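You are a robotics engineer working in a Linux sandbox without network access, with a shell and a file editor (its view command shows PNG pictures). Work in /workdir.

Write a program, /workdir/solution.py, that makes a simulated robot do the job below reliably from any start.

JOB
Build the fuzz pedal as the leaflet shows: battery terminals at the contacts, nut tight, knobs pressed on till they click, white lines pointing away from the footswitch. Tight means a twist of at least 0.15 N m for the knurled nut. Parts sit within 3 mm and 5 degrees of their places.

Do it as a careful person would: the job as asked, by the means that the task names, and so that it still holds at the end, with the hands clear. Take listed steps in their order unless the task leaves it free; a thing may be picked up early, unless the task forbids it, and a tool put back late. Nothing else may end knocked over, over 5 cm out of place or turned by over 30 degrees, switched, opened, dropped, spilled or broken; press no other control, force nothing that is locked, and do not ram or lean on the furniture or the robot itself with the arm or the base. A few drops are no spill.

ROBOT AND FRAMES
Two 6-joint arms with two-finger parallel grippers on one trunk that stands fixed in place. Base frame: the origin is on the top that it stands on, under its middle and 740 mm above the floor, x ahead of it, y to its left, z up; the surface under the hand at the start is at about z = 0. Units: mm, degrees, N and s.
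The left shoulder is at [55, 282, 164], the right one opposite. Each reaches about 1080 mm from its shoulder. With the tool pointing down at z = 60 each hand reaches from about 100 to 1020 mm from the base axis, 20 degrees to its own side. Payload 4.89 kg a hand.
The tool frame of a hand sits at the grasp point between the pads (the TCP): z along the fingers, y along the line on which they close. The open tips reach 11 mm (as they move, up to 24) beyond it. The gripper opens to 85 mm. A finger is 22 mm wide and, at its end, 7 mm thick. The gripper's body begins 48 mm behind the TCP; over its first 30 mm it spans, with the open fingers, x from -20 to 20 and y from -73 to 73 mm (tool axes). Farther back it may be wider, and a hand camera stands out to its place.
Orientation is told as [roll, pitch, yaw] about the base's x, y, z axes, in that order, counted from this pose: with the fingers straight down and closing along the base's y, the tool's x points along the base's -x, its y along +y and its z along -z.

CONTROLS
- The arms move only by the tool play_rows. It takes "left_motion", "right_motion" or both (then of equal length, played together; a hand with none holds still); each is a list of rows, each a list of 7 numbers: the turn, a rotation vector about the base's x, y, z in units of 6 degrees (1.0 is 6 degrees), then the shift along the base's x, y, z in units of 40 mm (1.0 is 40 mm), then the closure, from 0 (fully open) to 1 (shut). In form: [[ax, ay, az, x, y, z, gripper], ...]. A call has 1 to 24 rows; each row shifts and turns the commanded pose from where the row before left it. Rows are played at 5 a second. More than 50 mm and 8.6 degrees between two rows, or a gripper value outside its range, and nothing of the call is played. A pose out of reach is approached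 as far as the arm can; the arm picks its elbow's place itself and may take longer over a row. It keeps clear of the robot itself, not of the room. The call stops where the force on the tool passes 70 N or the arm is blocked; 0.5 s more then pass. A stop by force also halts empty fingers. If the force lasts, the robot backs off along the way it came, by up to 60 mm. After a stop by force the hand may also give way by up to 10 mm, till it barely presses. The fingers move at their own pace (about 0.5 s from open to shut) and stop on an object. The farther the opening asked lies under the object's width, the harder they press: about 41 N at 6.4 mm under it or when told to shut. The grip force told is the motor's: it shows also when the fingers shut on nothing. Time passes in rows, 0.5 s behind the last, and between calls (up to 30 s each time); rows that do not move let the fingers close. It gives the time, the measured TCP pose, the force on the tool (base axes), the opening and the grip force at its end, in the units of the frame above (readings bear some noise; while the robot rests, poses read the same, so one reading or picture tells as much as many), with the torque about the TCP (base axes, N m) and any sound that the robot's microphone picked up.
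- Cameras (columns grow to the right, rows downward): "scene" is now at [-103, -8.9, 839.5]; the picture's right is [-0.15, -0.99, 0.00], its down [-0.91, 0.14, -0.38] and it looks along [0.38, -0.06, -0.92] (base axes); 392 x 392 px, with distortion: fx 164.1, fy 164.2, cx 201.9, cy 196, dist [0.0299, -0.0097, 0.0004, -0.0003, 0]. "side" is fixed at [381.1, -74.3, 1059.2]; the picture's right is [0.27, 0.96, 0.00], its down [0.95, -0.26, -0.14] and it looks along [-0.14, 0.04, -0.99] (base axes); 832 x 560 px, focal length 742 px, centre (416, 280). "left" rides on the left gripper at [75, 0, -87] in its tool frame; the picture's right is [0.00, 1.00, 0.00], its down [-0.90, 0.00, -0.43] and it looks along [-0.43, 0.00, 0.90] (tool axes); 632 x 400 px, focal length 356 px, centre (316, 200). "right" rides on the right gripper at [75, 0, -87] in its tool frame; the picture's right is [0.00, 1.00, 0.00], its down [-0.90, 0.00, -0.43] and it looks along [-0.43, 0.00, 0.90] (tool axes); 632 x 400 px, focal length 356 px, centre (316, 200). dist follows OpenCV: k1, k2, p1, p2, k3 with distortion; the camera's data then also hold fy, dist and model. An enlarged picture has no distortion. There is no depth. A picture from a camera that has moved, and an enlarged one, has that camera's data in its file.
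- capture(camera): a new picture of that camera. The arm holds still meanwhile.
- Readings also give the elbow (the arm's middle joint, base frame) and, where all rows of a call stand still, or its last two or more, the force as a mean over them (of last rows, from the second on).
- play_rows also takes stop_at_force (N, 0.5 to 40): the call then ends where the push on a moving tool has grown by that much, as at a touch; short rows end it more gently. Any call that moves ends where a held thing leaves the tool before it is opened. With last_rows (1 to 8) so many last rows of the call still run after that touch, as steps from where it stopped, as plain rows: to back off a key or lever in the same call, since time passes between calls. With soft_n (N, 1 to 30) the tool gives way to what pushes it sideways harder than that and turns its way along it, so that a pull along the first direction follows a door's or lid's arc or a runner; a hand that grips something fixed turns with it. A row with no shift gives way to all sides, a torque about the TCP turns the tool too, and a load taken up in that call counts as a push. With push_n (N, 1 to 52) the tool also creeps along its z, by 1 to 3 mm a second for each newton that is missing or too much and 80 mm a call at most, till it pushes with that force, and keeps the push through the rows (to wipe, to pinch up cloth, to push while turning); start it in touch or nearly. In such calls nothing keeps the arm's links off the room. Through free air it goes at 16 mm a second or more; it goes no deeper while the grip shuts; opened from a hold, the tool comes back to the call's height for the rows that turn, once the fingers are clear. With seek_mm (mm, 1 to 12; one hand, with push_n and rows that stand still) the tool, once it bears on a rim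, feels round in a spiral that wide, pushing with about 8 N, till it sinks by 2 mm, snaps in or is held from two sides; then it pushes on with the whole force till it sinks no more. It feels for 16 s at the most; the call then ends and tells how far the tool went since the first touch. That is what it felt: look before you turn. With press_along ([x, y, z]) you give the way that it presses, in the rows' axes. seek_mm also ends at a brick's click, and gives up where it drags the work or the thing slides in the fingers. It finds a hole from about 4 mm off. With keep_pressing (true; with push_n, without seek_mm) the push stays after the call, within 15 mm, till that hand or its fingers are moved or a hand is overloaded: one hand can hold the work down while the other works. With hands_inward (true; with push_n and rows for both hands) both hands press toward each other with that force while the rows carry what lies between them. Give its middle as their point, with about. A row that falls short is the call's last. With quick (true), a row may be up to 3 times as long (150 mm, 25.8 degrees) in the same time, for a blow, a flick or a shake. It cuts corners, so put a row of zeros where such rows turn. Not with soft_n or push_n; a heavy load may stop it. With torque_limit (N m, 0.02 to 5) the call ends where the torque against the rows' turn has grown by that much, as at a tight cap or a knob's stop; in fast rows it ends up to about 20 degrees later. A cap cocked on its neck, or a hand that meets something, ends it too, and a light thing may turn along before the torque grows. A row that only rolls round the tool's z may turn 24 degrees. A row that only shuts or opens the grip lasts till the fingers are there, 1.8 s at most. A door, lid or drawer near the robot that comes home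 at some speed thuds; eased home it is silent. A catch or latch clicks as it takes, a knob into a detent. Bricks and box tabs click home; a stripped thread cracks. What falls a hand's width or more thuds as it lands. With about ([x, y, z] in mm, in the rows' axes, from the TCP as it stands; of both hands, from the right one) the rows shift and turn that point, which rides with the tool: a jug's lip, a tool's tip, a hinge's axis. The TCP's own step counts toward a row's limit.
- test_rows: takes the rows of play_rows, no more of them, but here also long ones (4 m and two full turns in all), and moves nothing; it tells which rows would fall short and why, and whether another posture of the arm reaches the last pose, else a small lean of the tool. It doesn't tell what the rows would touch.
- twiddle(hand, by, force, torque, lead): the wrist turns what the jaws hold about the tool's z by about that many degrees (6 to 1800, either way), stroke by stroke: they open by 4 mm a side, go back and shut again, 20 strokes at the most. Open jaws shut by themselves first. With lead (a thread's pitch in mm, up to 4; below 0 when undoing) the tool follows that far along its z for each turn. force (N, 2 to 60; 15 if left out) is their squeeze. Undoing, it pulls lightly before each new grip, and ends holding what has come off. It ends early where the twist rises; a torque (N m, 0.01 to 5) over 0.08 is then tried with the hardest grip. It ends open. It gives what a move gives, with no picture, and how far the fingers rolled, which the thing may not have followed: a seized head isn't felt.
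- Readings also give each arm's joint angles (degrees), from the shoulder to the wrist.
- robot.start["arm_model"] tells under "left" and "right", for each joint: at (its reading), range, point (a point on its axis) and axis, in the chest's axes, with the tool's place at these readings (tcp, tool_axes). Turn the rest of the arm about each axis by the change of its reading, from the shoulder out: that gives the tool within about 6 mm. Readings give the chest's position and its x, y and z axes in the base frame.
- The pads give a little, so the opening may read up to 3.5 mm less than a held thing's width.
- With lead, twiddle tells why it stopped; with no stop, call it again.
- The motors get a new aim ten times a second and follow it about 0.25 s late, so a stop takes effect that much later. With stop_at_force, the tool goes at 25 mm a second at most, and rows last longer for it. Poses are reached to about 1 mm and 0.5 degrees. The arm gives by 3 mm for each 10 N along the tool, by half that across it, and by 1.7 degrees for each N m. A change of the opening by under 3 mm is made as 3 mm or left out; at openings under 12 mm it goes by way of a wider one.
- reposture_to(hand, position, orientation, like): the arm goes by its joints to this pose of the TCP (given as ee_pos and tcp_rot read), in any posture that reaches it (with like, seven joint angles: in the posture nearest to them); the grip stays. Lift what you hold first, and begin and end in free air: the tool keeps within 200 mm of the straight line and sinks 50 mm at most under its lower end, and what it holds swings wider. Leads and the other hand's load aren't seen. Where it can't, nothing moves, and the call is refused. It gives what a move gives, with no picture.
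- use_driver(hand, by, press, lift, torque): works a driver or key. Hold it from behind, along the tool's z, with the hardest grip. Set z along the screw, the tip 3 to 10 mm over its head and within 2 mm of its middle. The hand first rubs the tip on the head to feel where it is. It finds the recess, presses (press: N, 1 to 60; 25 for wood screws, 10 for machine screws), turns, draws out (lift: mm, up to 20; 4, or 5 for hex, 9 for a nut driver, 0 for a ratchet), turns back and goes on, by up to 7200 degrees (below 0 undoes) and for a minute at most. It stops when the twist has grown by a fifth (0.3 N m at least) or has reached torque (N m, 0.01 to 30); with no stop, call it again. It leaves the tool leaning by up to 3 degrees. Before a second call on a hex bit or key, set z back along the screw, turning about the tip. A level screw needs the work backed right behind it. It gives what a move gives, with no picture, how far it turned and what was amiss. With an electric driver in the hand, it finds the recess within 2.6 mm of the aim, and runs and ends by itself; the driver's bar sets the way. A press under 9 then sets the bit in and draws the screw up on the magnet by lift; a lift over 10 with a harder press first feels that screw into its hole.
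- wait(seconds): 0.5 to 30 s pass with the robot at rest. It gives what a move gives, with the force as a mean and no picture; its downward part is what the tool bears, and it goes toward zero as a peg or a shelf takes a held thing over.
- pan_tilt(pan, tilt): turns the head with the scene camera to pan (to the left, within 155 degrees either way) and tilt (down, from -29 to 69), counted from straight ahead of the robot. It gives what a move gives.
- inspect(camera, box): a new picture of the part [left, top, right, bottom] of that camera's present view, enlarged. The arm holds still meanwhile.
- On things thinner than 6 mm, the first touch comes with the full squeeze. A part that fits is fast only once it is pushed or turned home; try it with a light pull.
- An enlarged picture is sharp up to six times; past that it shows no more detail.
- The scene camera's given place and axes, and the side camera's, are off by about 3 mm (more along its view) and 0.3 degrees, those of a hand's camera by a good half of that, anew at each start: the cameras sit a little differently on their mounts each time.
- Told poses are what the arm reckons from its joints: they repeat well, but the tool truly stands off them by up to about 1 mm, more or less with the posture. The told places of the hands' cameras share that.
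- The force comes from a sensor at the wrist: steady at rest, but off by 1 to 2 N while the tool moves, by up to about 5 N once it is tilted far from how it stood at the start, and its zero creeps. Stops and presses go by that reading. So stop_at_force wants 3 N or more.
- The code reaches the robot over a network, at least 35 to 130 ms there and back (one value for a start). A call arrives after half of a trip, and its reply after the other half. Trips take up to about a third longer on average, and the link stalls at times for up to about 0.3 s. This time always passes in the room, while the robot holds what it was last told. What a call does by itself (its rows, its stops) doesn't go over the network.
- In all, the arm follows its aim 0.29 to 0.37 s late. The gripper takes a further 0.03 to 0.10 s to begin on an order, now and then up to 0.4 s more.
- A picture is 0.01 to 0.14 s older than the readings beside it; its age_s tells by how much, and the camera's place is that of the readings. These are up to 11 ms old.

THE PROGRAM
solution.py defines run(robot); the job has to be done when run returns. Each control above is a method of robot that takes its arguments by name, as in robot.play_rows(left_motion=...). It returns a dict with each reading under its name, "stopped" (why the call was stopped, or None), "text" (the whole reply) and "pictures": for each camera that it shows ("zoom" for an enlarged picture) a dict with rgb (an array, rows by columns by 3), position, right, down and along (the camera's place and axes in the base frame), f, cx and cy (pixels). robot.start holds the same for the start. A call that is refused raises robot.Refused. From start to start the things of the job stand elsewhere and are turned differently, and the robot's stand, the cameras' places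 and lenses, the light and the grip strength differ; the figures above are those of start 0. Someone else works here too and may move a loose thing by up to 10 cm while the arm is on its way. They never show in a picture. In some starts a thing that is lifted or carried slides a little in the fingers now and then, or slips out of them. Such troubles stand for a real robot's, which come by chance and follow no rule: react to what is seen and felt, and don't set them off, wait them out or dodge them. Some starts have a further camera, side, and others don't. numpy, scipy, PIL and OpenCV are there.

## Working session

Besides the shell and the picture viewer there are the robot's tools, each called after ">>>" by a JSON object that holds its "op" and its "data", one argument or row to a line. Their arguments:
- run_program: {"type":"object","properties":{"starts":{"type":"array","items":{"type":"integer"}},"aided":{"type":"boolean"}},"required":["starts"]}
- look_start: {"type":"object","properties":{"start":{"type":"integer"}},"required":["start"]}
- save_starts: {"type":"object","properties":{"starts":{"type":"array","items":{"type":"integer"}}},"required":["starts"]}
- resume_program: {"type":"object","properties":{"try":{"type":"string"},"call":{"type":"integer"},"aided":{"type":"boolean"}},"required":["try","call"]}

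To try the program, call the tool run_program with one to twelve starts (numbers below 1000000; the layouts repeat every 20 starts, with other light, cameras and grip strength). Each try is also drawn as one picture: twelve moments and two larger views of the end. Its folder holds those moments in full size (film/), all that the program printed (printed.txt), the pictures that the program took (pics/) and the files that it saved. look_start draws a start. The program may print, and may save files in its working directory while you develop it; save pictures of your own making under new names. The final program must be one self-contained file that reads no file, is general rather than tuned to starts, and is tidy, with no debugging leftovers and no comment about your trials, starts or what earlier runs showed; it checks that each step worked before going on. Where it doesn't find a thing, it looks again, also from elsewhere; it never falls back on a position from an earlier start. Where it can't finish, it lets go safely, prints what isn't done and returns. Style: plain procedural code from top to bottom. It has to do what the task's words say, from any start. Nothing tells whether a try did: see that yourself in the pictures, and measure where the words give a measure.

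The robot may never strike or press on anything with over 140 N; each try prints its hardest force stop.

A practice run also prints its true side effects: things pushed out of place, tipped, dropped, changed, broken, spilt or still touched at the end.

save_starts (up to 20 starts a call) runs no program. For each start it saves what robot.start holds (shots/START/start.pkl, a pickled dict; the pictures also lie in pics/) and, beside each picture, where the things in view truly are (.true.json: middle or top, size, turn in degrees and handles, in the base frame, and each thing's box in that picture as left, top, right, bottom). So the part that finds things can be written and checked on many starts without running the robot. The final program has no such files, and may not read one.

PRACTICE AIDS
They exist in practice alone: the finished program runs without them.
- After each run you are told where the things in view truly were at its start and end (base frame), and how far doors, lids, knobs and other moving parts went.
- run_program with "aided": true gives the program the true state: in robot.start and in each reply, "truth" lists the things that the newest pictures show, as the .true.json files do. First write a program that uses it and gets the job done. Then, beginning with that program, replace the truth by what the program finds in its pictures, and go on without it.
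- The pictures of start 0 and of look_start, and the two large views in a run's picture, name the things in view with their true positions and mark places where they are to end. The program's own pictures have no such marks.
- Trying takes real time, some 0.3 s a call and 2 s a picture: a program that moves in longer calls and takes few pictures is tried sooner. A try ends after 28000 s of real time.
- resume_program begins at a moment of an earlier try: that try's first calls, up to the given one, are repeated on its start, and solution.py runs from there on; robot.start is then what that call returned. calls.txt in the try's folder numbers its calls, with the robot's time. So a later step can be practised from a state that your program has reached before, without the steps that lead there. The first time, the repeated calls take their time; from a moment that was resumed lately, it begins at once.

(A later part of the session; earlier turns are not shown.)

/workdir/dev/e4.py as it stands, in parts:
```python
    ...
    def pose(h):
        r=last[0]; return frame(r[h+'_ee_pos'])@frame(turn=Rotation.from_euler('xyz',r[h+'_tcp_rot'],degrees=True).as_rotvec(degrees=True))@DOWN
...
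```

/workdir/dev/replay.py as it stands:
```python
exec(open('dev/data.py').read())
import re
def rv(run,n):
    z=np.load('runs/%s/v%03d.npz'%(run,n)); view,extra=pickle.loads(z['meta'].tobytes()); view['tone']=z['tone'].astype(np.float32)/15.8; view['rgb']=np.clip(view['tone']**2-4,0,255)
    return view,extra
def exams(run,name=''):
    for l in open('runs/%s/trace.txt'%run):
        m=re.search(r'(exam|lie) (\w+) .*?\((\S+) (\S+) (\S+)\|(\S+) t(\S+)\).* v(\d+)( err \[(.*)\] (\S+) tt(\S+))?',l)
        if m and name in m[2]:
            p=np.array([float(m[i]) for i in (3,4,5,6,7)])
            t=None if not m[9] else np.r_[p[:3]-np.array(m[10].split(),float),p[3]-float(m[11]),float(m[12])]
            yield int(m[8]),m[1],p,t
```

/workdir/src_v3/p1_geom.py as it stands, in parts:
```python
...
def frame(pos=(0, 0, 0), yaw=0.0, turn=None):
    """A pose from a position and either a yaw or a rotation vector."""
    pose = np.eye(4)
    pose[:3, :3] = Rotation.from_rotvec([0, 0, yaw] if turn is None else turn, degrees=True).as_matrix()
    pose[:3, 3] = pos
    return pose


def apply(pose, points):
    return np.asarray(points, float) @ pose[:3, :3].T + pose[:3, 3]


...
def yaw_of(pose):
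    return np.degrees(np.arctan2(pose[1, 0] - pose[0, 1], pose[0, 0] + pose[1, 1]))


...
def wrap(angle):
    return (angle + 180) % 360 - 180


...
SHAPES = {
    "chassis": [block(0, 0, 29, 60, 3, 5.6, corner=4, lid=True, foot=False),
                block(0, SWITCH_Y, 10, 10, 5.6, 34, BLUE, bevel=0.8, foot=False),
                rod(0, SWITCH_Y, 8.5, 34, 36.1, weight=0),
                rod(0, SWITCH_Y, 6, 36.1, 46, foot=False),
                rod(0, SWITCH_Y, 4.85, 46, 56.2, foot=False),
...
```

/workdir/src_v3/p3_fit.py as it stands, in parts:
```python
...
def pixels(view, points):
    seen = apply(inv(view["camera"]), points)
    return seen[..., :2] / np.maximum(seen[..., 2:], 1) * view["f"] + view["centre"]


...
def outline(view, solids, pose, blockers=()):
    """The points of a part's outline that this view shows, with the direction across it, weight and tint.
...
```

View /workdir/runs/031_start56/film.png

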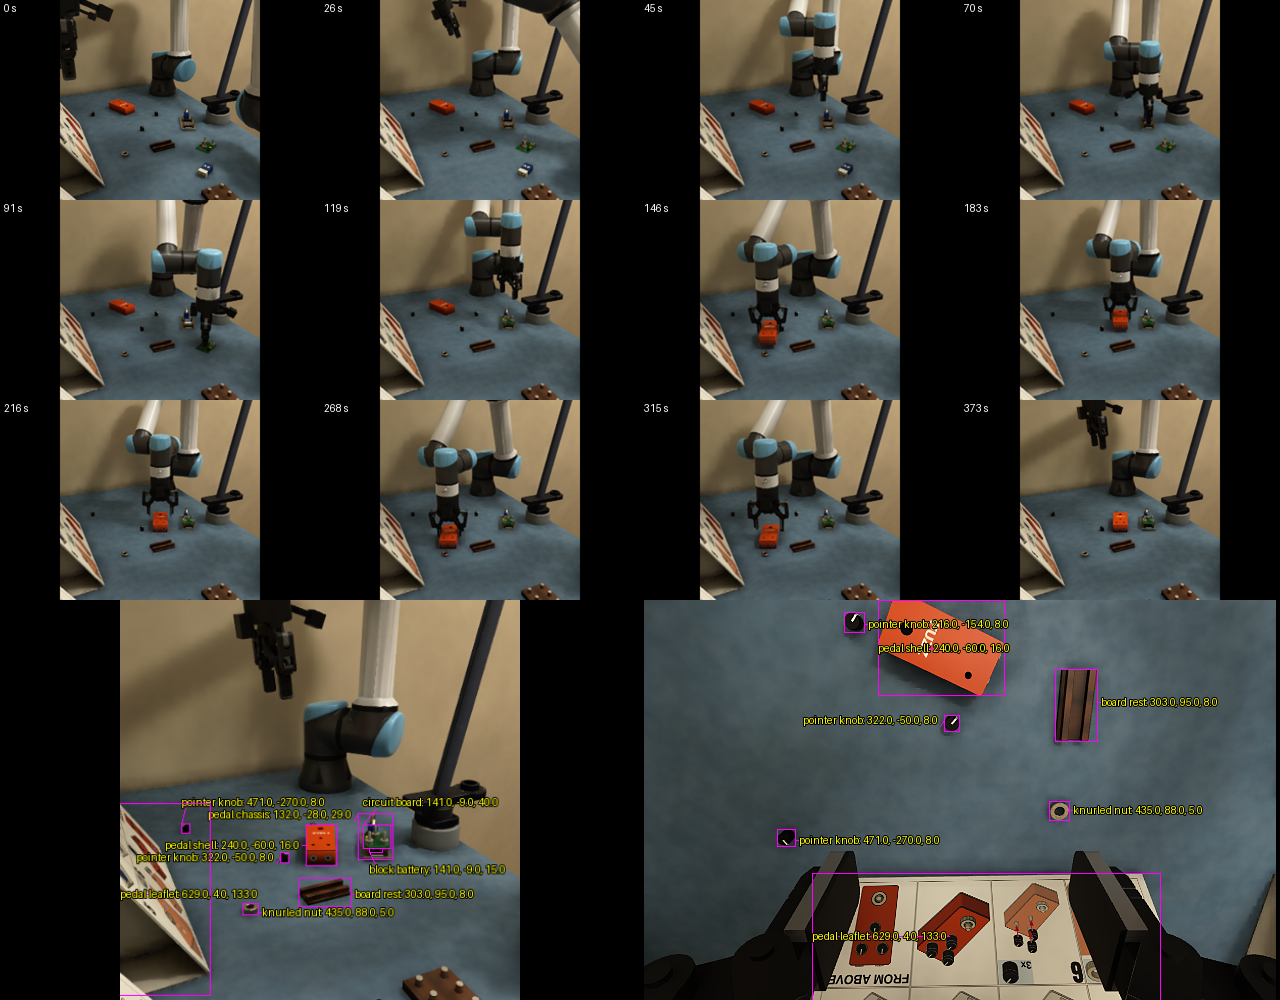

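```bash
cd /workdir && for s in 58 52; do echo == $s; grep -E "exam knob|press_on|put_on .* 41.3|exam chassis" runs/031_start$s/trace.txt | awk '/knob/{f=1} f' | sed -e 's/share //' -e 's/score //' | cut -c1-140 | tail -42; done
```

```text
== 58
312   exam knob 0.96 0.80 (269.2 -50.7 -0.0|65.5 t0.0) n98  moved 1.6 4.7  v081 err [ 0.2 -0.7  0.2] 3.5 tt0
316   exam knob 0.96 0.76 (269.4 -50.1 -0.0|65.4 t0.0) n98  moved 0.6 0.1  v082 err [ 0.4 -0.1  0.2] 3.4 tt0
318   exam knob 0.98 0.84 (269.5 -50.1 -0.0|63.4 t0.0) n69  moved 0.1 2.0  v083 err [ 0.5 -0.1  0.2] 1.4 tt0
319  > put_on left (0.0 8.0 41.3|0.0 t0.0) t=411
322   exam chassis 0.72 0.82 (336.9 53.9 0.0|70.6 t0.0) n495  moved 0.0 0.1  v084 err [ 0.9 -1.1  0. ] -0.4 tt0
323   exam knob 0.98 0.88 (342.5 30.2 104.9|71.0 t0.2) n69 held moved 0.0 0.3  v085 err [0.5 0.2 0.1] 2.0 tt0
326   exam knob 0.98 0.88 (328.8 57.0 64.5|69.9 t0.2) n69 held moved 0.1 0.8  v086 err [-0.2  0.  -0.3] 0.9 tt0
327   exam chassis 0.82 0.81 (336.8 54.3 0.0|70.6 t0.0) n304  moved 0.4 0.1  v087 err [ 0.8 -0.7  0. ] -0.4 tt0
335   exam chassis 0.69 0.79 (336.9 53.9 0.0|70.6 t0.0) n527  moved 0.4 0.1  v088 err [ 0.8 -1.1  0. ] -0.4 tt0
336   exam knob 0.90 0.78 (329.4 56.5 43.8|70.9 t0.0) n98  moved 1.7 0.2  v089 err [ 0.4 -0.5  1.1] 1.9 tt0
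336  > press_on left knob (0.0 8.0 41.3|0.0 t0.0) t=423
347   exam chassis 0.73 0.80 (337.0 53.9 0.0|70.6 t0.0) n526  moved 0.2 0.1  v090 err [ 1.  -1.1  0. ] -0.4 tt0
348   exam knob 1.00 0.78 (329.4 56.6 41.5|71.5 t0.0) n98  moved 0.2 0.9  v091 err [ 0.4 -0.4 -0.2] 2.5 tt0
352   exam knob 0.89 0.89 (414.6 -35.5 -0.0|97.1 t0.0) n98  moved 1.0 0.9  v092 err [0.6 0.5 0.2] -0.9 tt0
356   exam knob 0.87 0.89 (414.3 -35.6 -0.0|97.7 t0.0) n98  moved 0.4 0.6  v093 err [0.3 0.4 0.2] -0.3 tt0
358   exam knob 0.99 0.86 (414.4 -35.9 -0.0|98.3 t0.0) n66  moved 0.3 0.6  v094 err [0.4 0.1 0.2] 0.3 tt0
359  > put_on left (-15.0 38.0 41.3|0.0 t0.0) t=450
362   exam chassis 0.66 0.82 (337.2 54.4 0.0|70.6 t0.0) n548  moved 0.5 0.0  v095 err [ 1.2 -0.6  0. ] -0.4 tt0
363   exam knob 0.92 0.86 (365.6 90.9 105.1|70.2 t0.0) n66 held moved 0.2 0.4  v096 err [-0.4 -0.1  0.4] -0.8 tt0
366   exam knob 0.94 0.82 (296.5 52.6 64.8|71.2 t0.0) n66 held moved 0.3 0.6  v097 err [ 0.5 -0.4  0. ] 0.2 tt0
367   exam chassis 0.77 0.81 (337.1 54.3 0.0|70.7 t0.0) n283  moved 0.1 0.1  v098 err [ 1.1 -0.7  0. ] -0.3 tt0
375   exam chassis 0.69 0.86 (337.3 54.5 0.0|70.7 t0.0) n578  moved 0.3 0.0  v099 err [ 1.3 -0.4  0. ] -0.3 tt0
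376   exam knob 0.99 0.89 (296.4 52.9 43.4|71.2 t0.0) n98  moved 1.3 0.4  v100 err [ 0.4 -0.1  0.6] 0.2 tt0
376  > press_on left knob (-15.0 38.0 41.3|0.0 t0.0) t=464
387   exam chassis 0.68 0.86 (337.0 54.2 0.0|70.7 t0.0) n577  moved 0.5 0.1  v101 err [ 1.  -0.8  0. ] -0.3 tt0
388   exam knob 0.99 0.89 (296.2 52.5 41.5|71.3 t0.0) n98  moved 0.3 0.6  v102 err [ 0.2 -0.5 -0.2] 0.3 tt0
392   exam knob 0.96 0.82 (268.6 -145.6 -0.0|20.2 t0.0) n98  moved 1.6 3.1  v103 err [-0.4 -0.6  0.2] 3.2 tt0
396   exam knob 1.00 0.78 (269.1 -145.2 -0.0|16.5 t0.0) n98  moved 0.5 3.6  v104 err [ 0.1 -0.2  0.2] -0.5 tt0
398   exam knob 0.99 0.85 (269.5 -145.6 -0.0|18.7 t0.0) n69  moved 0.6 2.1  v105 err [0.5 0.4 0.2] 2.7 tt0
399  > put_on left (15.0 38.0 41.3|0.0 t0.0) t=491
402   exam chassis 0.71 0.85 (336.9 53.6 0.0|70.7 t0.0) n586  moved 0.6 0.1  v106 err [ 0.9 -1.4  0. ] -0.3 tt0
403   exam knob 0.97 0.88 (341.8 30.2 105.3|70.5 t0.4) n69 held moved 0.0 0.3  v107 err [-0.2 -0.7  0.5] 2.5 tt0
406   exam knob 0.95 0.88 (305.8 80.8 64.3|69.4 t0.3) n69 held moved 0.2 1.3  v108 err [-0.2 -0.1  0.5] 1.4 tt0
407   exam chassis 0.83 0.88 (337.2 54.1 0.0|70.8 t0.0) n110  moved 0.6 0.0  v109 err [ 1.2 -0.9  0. ] -0.2 tt0
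415   exam chassis 0.68 0.80 (337.2 53.8 0.0|70.7 t0.0) n622  moved 0.2 0.1  v110 err [ 1.2 -1.1  0. ] -0.3 tt0
416   exam knob 0.95 0.80 (306.4 80.5 43.1|70.8 t0.0) n98  moved 1.0 0.1  v111 err [ 0.4 -0.5  0.4] 2.8 tt0
416  > press_on left knob (15.0 38.0 41.3|0.0 t0.0) t=505
427   exam chassis 0.69 0.80 (337.0 53.7 0.0|70.5 t0.0) n622  moved 0.3 0.2  v112 err [ 0.  -0.3  0. ] -0.5 tt0
428   exam knob 0.99 0.79 (306.2 80.5 41.9|70.6 t0.0) n98  moved 0.6 0.1  v113 err [ 0.2 -0.5  0.1] 2.6 tt0
== 52
328   exam knob 0.96 0.90 (487.2 -206.3 -0.0|154.9 t0.0) n98  moved 1.2 2.3  v085 err [0.2 0.7 0.2] -1.1 tt0
332   exam knob 0.94 0.88 (487.5 -206.3 -0.0|155.4 t0.0) n98  moved 0.3 0.5  v086 err [0.5 0.7 0.2] -0.6 tt0
334   exam knob 0.97 0.83 (487.3 -206.3 -0.0|155.9 t0.0) n71  moved 0.3 0.5  v087 err [0.3 0.7 0.2] -0.1 tt0
335  > put_on right (0.0 8.0 41.3|0.0 t0.0) t=421
338   exam chassis 0.64 0.80 (442.8 15.0 0.0|57.4 t0.0) n455  moved 0.3 0.0  v088 err [0.8 0.  0. ] -0.6 tt0
339   exam knob 0.94 0.86 (466.0 7.1 103.9|57.1 t0.1) n71 held moved 0.0 0.4  v089 err [ 0.   0.1 -0.9] 0.1 tt0
342   exam knob 0.96 0.87 (435.2 19.4 63.9|57.2 t0.1) n70 held moved 0.1 0.4  v090 err [ 0.2 -0.6  0.2] 0.2 tt0
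343   exam chassis 0.84 0.82 (442.8 15.0 0.0|57.5 t0.0) n309  moved 0.1 0.0  v091 err [ 0.8 -0.   0. ] -0.5 tt0
351   exam chassis 0.68 0.84 (443.1 14.9 0.0|57.5 t0.0) n532  moved 0.4 0.0  v092 err [ 1.1 -0.1  0. ] -0.5 tt0
352   exam knob 0.96 0.89 (436.3 19.1 42.3|57.0 t0.0) n98  moved 0.2 0.6  v093 err [ 0.3  0.1 -0.5] -0.0 tt0
352  > press_on right knob (0.0 8.0 41.3|0.0 t0.0) t=436
363   exam chassis 0.62 0.84 (443.1 14.6 0.0|57.4 t0.0) n532  moved 0.3 0.1  v094 err [ 1.1 -0.4  0. ] -0.6 tt0
364   exam knob 0.93 0.89 (436.3 18.8 40.0|58.2 t0.1) n98  moved 1.3 0.8  v095 err [ 1.3 -0.2 -1.7] 1.2 tt0
371   exam chassis 0.41 0.70 (443.0 15.5 0.0|57.4 t0.0) n529  moved 0.9 0.0  v096 err [1.  0.5 0. ] -0.6 tt0
372   exam chassis 0.76 0.82 (442.3 14.7 -3.8|57.5 t0.0) n530  moved 4.0 0.1  v097 err [ 0.2 -0.3 -3.8] -0.5 tt0
376   exam knob 0.98 0.89 (178.5 -177.5 -0.0|158.4 t0.0) n98  moved 1.9 0.5  v098 err [0.5 0.5 0.2] 1.4 tt0
380   exam knob 0.96 0.89 (178.6 -177.7 -0.0|158.8 t0.0) n98  moved 0.2 0.4  v099 err [0.6 0.3 0.2] 1.8 tt0
382   exam knob 0.99 0.90 (178.9 -176.8 -0.0|159.3 t0.0) n73  moved 1.0 0.4  v100 err [-0.1  0.2 -0.8] 2.3 tt0
383  > put_on left (-15.0 38.0 41.3|0.0 t0.0) t=475
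386   exam chassis 0.76 0.85 (442.5 14.8 0.0|57.5 t0.0) n512  moved 0.9 0.1  v101 err [ 0.5 -0.2  0. ] -0.5 tt0
387   exam knob 0.80 0.65 (442.8 14.4 103.7|46.4 t0.1) n72 held moved 0.0 10.8  v102 err [-0.2 -0.6 -1.1] 13.4 tt0
390   exam knob 0.93 0.89 (401.9 23.0 64.9|47.1 t0.1) n71 held moved 0.1 10.2  v103 err [-0.1 -0.  -0.8] 3.1 tt0
391   exam chassis 0.78 0.82 (442.3 14.8 0.0|57.8 t0.0) n479  moved 0.2 0.3  v104 err [ 0.2 -0.3  0. ] -0.2 tt0
399   exam chassis 0.71 0.90 (442.2 14.9 0.0|57.7 t0.0) n573  moved 0.1 0.1  v105 err [ 0.2 -0.2  0. ] -0.3 tt0
400   exam knob 0.95 0.90 (401.9 22.5 43.0|56.0 t0.0) n98  moved 0.9 1.8  v106 err [-0.1 -0.5  0.2] 2.0 tt0
400  > press_on left knob (-15.0 38.0 41.3|0.0 t0.0) t=491
411   exam chassis 0.77 0.90 (442.4 14.8 0.0|57.6 t0.0) n573  moved 0.2 0.1  v107 err [ 0.4 -0.2  0. ] -0.4 tt0
412   exam knob 0.98 0.90 (402.2 22.5 41.0|55.5 t0.1) n98  moved 0.4 2.1  v108 err [ 0.2 -0.5 -0.8] 1.5 tt0
435   exam knob 0.99 0.89 (302.7 -179.9 -0.0|-143.4 t0.0) n98  moved 1.2 1.8  v116 err [-0.3  0.1  0.2] -1.4 tt0
439   exam knob 0.97 0.89 (302.9 -179.5 -0.0|-143.2 t0.0) n98  moved 0.5 0.2  v117 err [-0.1  0.5  0.2] -1.2 tt0
441   exam knob 1.00 0.91 (303.1 -179.5 -0.0|-142.3 t0.0) n71  moved 0.2 0.9  v118 err [0.1 0.5 0.2] -0.3 tt0
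442  > put_on left (15.0 38.0 41.3|0.0 t0.0) t=531
446   exam chassis 0.77 0.86 (442.3 15.5 0.0|57.2 t0.0) n562  moved 0.7 0.4  v119 err [0.3 0.4 0. ] -0.8 tt0
447   exam knob 1.00 0.89 (442.2 13.9 105.2|57.9 t0.2) n71 held moved 0.2 0.2  v120 err [ 0.2 -0.1 -0.5] -0.1 tt0
450   exam knob 1.00 0.91 (418.6 48.6 65.0|57.9 t0.2) n72 held moved 0.1 0.2  v121 err [-0.4 -0.4  0.2] -0.1 tt0
451   exam chassis 0.80 0.88 (442.3 15.5 0.0|57.3 t0.0) n539  moved 0.1 0.1  v122 err [0.3 0.5 0. ] -0.7 tt0
459   exam chassis 0.79 0.87 (442.4 15.7 0.0|57.2 t0.1) n623  moved 0.2 0.1  v123 err [0.3 0.7 0. ] -0.8 tt0
460   exam knob 0.99 0.89 (418.4 48.9 42.1|55.9 t0.1) n98  moved 0.1 1.3  v124 err [-0.6  0.9 -0.6] -2.1 tt0
460  > press_on left knob (15.0 38.0 41.3|0.0 t0.0) t=550
471   exam chassis 0.79 0.89 (442.6 15.3 0.0|57.3 t0.1) n623  moved 0.4 0.1  v125 err [0.6 0.3 0. ] -0.7 tt0
472   exam knob 0.93 0.90 (418.6 48.5 41.1|56.8 t0.1) n98  moved 0.3 0.5  v126 err [ 0.6  0.5 -0.7] -1.2 tt0
```

```bash
cd /workdir && cat > /tmp/a.py <<'E'
exec(open('dev/replay.py').read())
ims=[]
for run,n in [('031_start58',k) for k in (81,82,85,103,107,111,96,100)]+[('031_start52',k) for k in (100,102,103,124)]:
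    v,e=rv(run,n); p=[x for x in exams(run,'knob') if x[0]==n][0][2]; pose=frame(p[:3],p[3])
    c=pixels(v,apply(pose,(0,0,16))); s=v['f']/norm(v['camera'][:3,3]-p[:3]); k=400/(26*s)
    M=np.array([[k,0,200-k*c[0]],[0,k,200-k*c[1]]]); im=np.clip((v['rgb']/255)**.6*255,0,255).astype(np.uint8); im=cv2.warpAffine(im,M,(400,400),flags=cv2.INTER_CUBIC)
    for u in pixels(v,outline(v,SHAPES['knob'],pose)[0]): cv2.circle(im,tuple(np.round((u*k+M[:,2])*16).astype(int).tolist()),20,(0,255,255),-1,cv2.LINE_AA,4)
    cv2.putText(im,'%d %.1f px/mm'%(n,s),(4,16),0,.55,(255,255,0),1); ims.append(im)
cv2.imwrite('/tmp/m.png',np.vstack([np.hstack(ims[i:i+4]) for i in (0,4,8)])[:,:,::-1])
E
python3 /tmp/a.py
```

```text
(no output)
```

View /tmp/m.png

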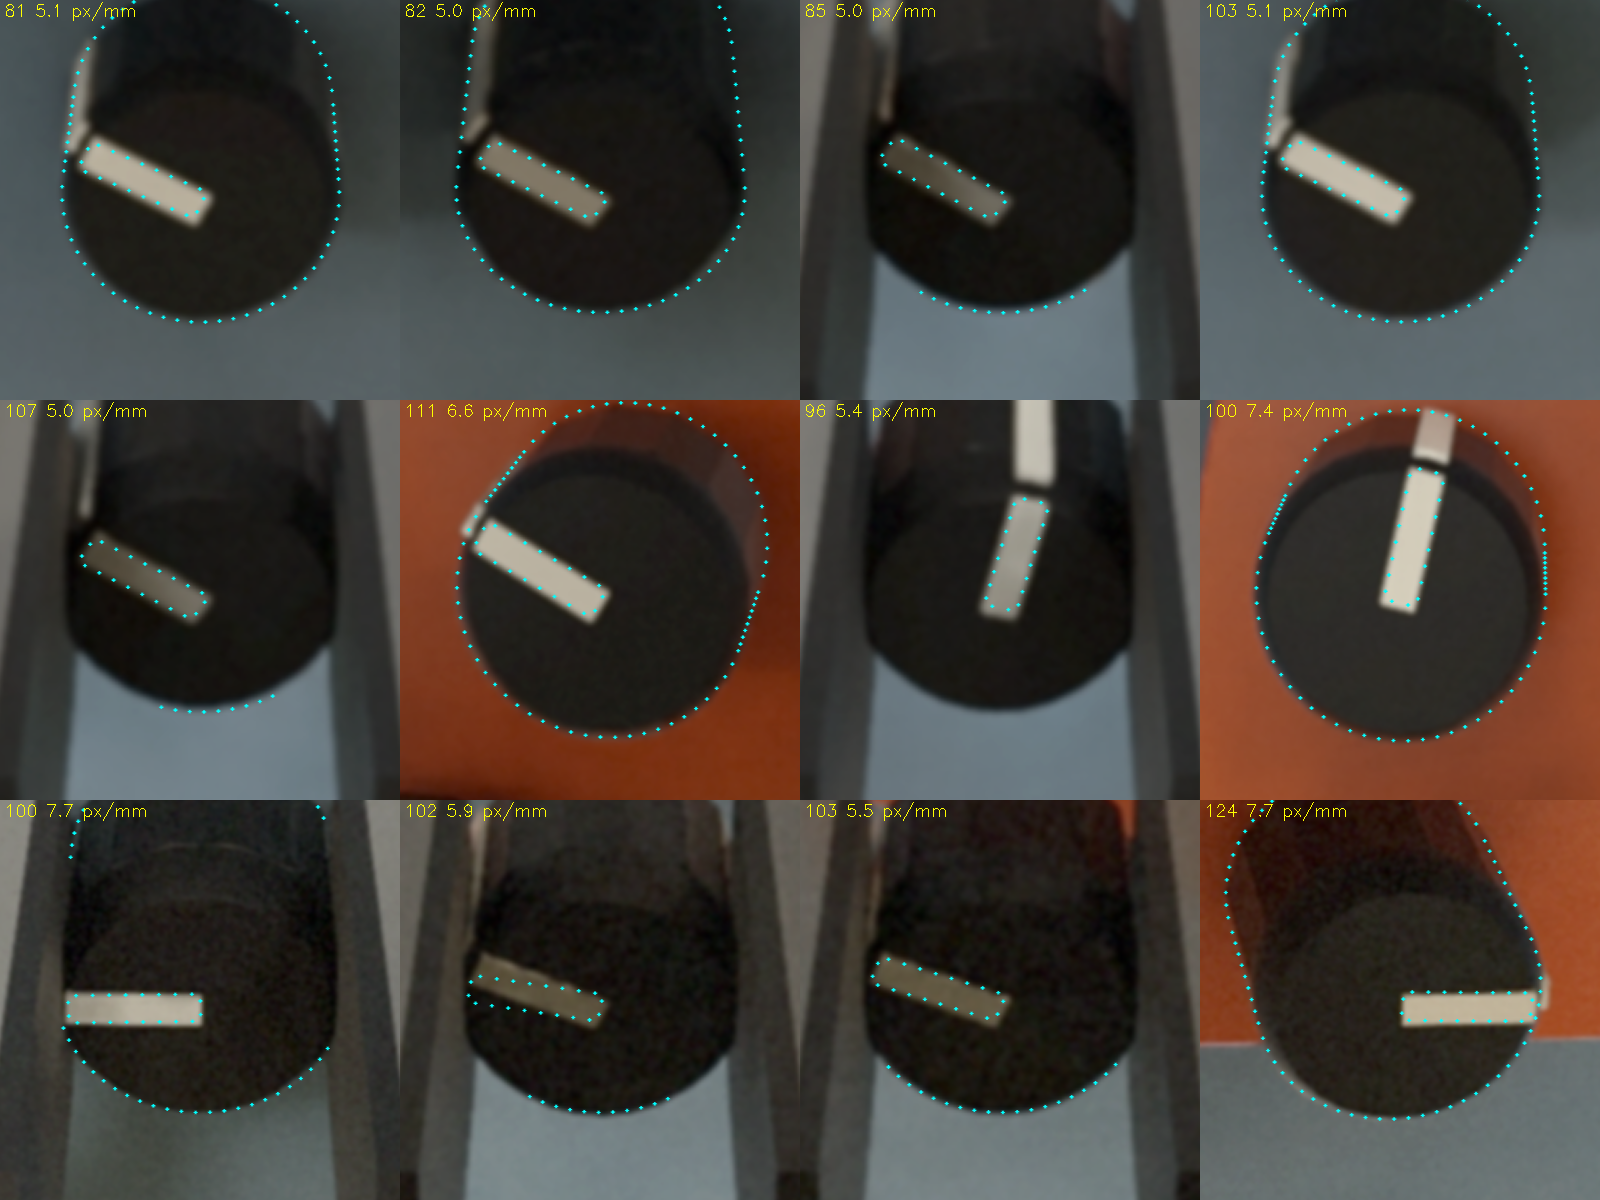

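```bash
cd /workdir && cat > /tmp/a.py <<'E'
exec(open('dev/replay.py').read())
def brightness(view, points):
    return cv2.remap(view["tone"].mean(2), pixels(view, points).astype(np.float32), None, cv2.INTER_LINEAR)
def line_turn(view,pose):
    across, along = np.meshgrid(np.arange(-2.5, 2.51, 0.1), np.arange(1, 6.6, 0.5))
    tone = brightness(view, apply(pose, np.dstack([across, along, np.full_like(along,16.6)])))
    t=(tone - tone.min(1,keepdims=True)) / np.ptp(tone,axis=1,keepdims=True)
    weight = np.clip(t - 0.3, 0, 0.4)
    middles = (weight * across).sum(1) / weight.sum(1)
    return -np.degrees(np.polyfit(along[:, 0], middles, 1)[0]),np.median((t>.5).sum(1))*.1,np.median(tone.max(1)/tone.min(1))
R=[]
for run in sorted(glob.glob('runs/031*')):
    run=run[5:]; rows=[]
    for n,kind,p,t in exams(run,'knob'):
        if kind!='exam' or t is None: continue
        v,e=rv(run,n); pose=frame(p[:3],p[3])
        for _ in range(3):
            d,w,c=line_turn(v,pose); pose=pose@frame(yaw=d)
        rows.append((wrap(p[3]-t[3]),wrap(yaw_of(pose)-t[3]),w,c))
    if rows:
        rows=np.array(rows); R.append(rows); print(run,'old mean %.1f sd %.1f max %.1f | new mean %.1f sd %.1f max %.1f | width %.2f contrast min %.1f'%(rows[:,0].mean(),rows[:,0].std(),abs(rows[:,0]).max(),rows[:,1].mean(),rows[:,1].std(),abs(rows[:,1]).max(),rows[:,2].mean(),rows[:,3].min()))
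E
python3 /tmp/a.py
```

```text
031_start49 old mean 0.2 sd 3.5 max 16.1 | new mean 1.2 sd 4.2 max 20.8 | width 2.16 contrast min 1.3
031_start50 old mean -3.2 sd 15.8 max 83.4 | new mean -3.0 sd 15.1 max 80.0 | width 2.10 contrast min 1.1
031_start51 old mean -0.4 sd 0.7 max 1.5 | new mean 0.0 sd 0.7 max 1.9 | width 2.07 contrast min 1.8
031_start52 old mean 0.9 sd 3.1 max 13.4 | new mean 0.0 sd 0.6 max 1.8 | width 2.15 contrast min 2.5
031_start53 old mean 0.6 sd 0.5 max 1.7 | new mean 0.0 sd 0.4 max 0.9 | width 2.05 contrast min 2.5
031_start54 old mean 2.0 sd 5.5 max 27.4 | new mean 2.0 sd 10.0 max 49.0 | width 2.28 contrast min 1.1
031_start55 old mean 0.6 sd 1.0 max 2.1 | new mean -0.2 sd 0.6 max 1.4 | width 2.14 contrast min 2.2
031_start58 old mean 1.4 sd 1.4 max 3.5 | new mean -0.1 sd 0.4 max 1.2 | width 2.23 contrast min 2.5
031_start59 old mean 0.0 sd 0.9 max 1.8 | new mean 0.3 sd 0.4 max 1.1 | width 2.05 contrast min 2.4
031_start68 old mean 0.8 sd 0.7 max 2.4 | new mean -0.0 sd 0.7 max 2.3 | width 2.12 contrast min 2.6
```

```bash
cd /workdir && sed -n 150,170p runs/031_start52/trace.txt | cut -c1-200; for s in 49 50 51 53 54 55 58 59 68; do echo == $s; grep -A9 "> twist_hard" runs/031_start$s/trace.txt | grep -E "^[0-9]+ +(\. |<)" | awk '{for(i=1;i<=NF;i++){ if($i=="F") printf "%s ", $(i+3); if($i=="=") {for(j=i+1;j<=NF;j++) printf "%s", $j; printf "\n"}}}' | tr -d ']' | head -6; done
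```

```text
300    . r 6 (474.5 -5.2 71.9|61.9 t0.7) F [0.2, 0.8, 1.9] Tz 0.02 w 14.0 0.0 STOP stopped in row 6 (right hand): the force on the tool passed  
301   < twist_hard = [0]
301   > twist_hard right (0.0 -38.0 38.6|0.0 t0.0) 61.8084432681093 [-0.71 -0.71  0.  ] t=373
303    . r 8 (474.9 -5.3 71.6|61.9 t0.2) F [-2.3, 0.3, 27.6] Tz 0.0 w 14.4 0.6  
304    . r 6 (473.9 -5.5 71.8|62.0 t0.8) F [-3.5, 1.7, 52.0] Tz -0.04 w 11.6 2.3  
305    . r 12 (474.0 -6.0 71.8|39.0 t0.8) F [-3.3, 0.2, 51.8] Tz 0.4 w 10.8 1.9  
306    . r 4 (474.4 -6.0 71.8|30.7 t0.6) F [-3.1, -1.6, 51.7] Tz 0.41 w 10.8 2.2  
307    . r 4 (475.2 -6.2 71.8|22.6 t0.5) F [-2.4, -1.2, 51.4] Tz 0.4 w 11.2 3.6  
308    . r 4 (475.7 -6.2 71.9|14.5 t0.7) F [0.1, 0.6, 3.0] Tz 0.02 w 11.6 0.1 STOP stopped in row 4 (right hand): the held thing left the tool; 
309   < twist_hard = [0.24 0.25 0.25]
309   > twist_hard right (0.0 -38.0 38.6|0.0 t0.0) 61.8084432681093 [-0.71 -0.71  0.  ] t=388
311    . r 8 (474.6 -4.8 71.8|61.6 t0.2) F [-3.9, 0.5, 27.3] Tz 0.02 w 12.0 5.9  
312    . r 6 (474.6 -4.9 71.8|61.6 t0.6) F [-4.5, 0.7, 52.1] Tz 0.03 w 12.0 5.2  
313    . r 12 (475.1 -6.1 71.5|38.6 t0.8) F [-3.5, -2.2, 54.5] Tz 0.42 w 11.6 2.7  
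314    . r 4 (475.1 -6.2 71.5|30.6 t0.6) F [-3.2, -1.2, 51.4] Tz 0.4 w 11.6 2.9  
315    . r 4 (475.4 -6.4 71.5|22.5 t0.9) F [-2.6, -2.0, 54.1] Tz 0.43 w 11.6 2.7  
316    . r 4 (475.8 -6.4 71.9|14.5 t0.7) F [0.1, -3.2, 53.6] Tz 0.41 w 11.6 4.2  
317    . r 3 (475.1 -4.9 74.5|14.5 t0.2) F [-0.1, 0.1, 0.2] Tz 0.01 w 14.0 0.1 STOP stopped in row 3 (right hand): the held thing left the tool; 
317   < twist_hard = [0.26 0.25 0.27 0.25]
320  < tighten = True
320  > sits right nut (0.0 -38.0 38.6|0.0 t0.0) 180 t=407
== 49
26.1 50.8 48.5 49.5 49.1 49.6 -0.1 [0.110.240.250.22
26.2 50.2 50.2 49.2 49.5 50.7 -0.4 [0.270.270.270.28
True
== 50
28.2 51.5 50.4 51.0 50.4 2.9 [0.250.210.23
28.4 51.4 52.9 53.1 52.8 53.0 -0.2 [0.270.250.220.25
True
== 51
30.5 49.4 51.6 52.9 55.8 54.8 -0.3 [0.280.190.250.27
28.8 54.9 57.0 56.9 56.6 56.8 1.0 [0.290.260.260.26
True
== 53
30.7 53.4 51.0 52.2 7.6 [0.060.29
31.1 50.9 53.3 53.3 2.2 [0.290.26
True
== 54
30.2 52.3 53.8 51.5 52.4 52.4 [0.090.260.250.25
30.6 51.2 52.9 52.1 51.8 51.4 0.0 [0.220.240.210.24
True
== 55
26.4 50.2 51.3 7.5 [0.25
25.5 49.6 51.2 49.6 50.0 4.3 [0.240.230.22
True
== 58
29.5 51.3 49.9 49.5 49.0 49.1 [0.290.310.290.29
29.3 51.0 48.7 48.5 50.0 0.7 [0.270.140.24
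True
== 59
33.8 53.9 52.9 52.6 52.0 51.4 0.2 [0.210.240.250.27
34.1 50.4 51.1 51.2 50.4 50.6 [0.250.260.30.29
True
== 68
26.4 57.3 53.1 0.1 [0.24
27.8 52.4 50.9 49.6 50.8 50.3 [0.230.20.250.25
True
```

```bash
cd /workdir && sed -n 140,150p runs/031_start52/trace.txt | cut -c1-200; grep -n -E "^ *(29[6-9]|30[0-2])" runs/031_start52/calls.txt | cut -c1-250
```

```text
272   exam chassis share 0.73 score 0.64 (441.9 14.8 0.0|58.2 t0.0) n484  moved 0.6 0.3  v079 err [-0.1 -0.2  0. ] 0.2 tt0
275   exam chassis share 0.82 score 0.84 (442.4 14.8 0.0|58.2 t0.0) n184  moved 0.5 0.0  v080 err [ 0.4 -0.2  0. ] 0.2 tt0
277   . r 5 stop=4 (474.3 -4.4 75.2|-178.2 t0.1) F [-0.2, -0.2, 0.4] Tz 0.0 w 18.0 0.1  
279   . r 24 push=23 torq=0.1 (475.1 -5.4 72.3|-97.8 t0.0) F [-4.7, -6.2, 22.5] Tz 0.04 w 15.6 2.5  
284   . r 24 push=23 torq=0.1 (475.6 -5.5 72.1|-28.0 t0.1) F [-0.5, -0.4, 1.0] Tz 0.0 w 18.0 0.0 STOP stopped in row 20 (right hand): the torque grew by the amoun 
291   exam chassis share 0.75 score 0.60 (443.1 15.2 0.0|58.3 t0.0) n472  moved 0.8 0.1  v081 err [0.1 0.2 0. ] -0.7 tt0
294   exam chassis share 0.80 score 0.52 (443.0 15.2 0.0|58.2 t0.0) n410  moved 0.1 0.1  v082 err [-0.   0.2  0. ] -0.8 tt0
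296   . r 5 stop=4 (475.3 -4.7 74.7|61.9 t0.2) F [-0.2, 0.1, 0.4] Tz 0.03 w 18.4 0.0  
297   > twist_hard right (0.0 -38.0 38.6|0.0 t0.0) 61.8084432681093 [-0.71 -0.71  0.  ] t=367
299    . r 8 (475.5 -5.0 71.9|61.9 t0.4) F [-3.1, 0.3, 27.7] Tz 0.03 w 14.4 1.4  
300    . r 6 (474.5 -5.2 71.9|61.9 t0.7) F [0.2, 0.8, 1.9] Tz 0.02 w 14.0 0.0 STOP stopped in row 6 (right hand): the force on the tool passed  
296:296 366.5 s play_rows
297:297 367.4 s play_rows
298:298 368.3 s play_rows
299:299 370.6 s play_rows
300:300 372.2 s play_rows
301:301 373.1 s play_rows
302:302 374.0 s play_rows
```

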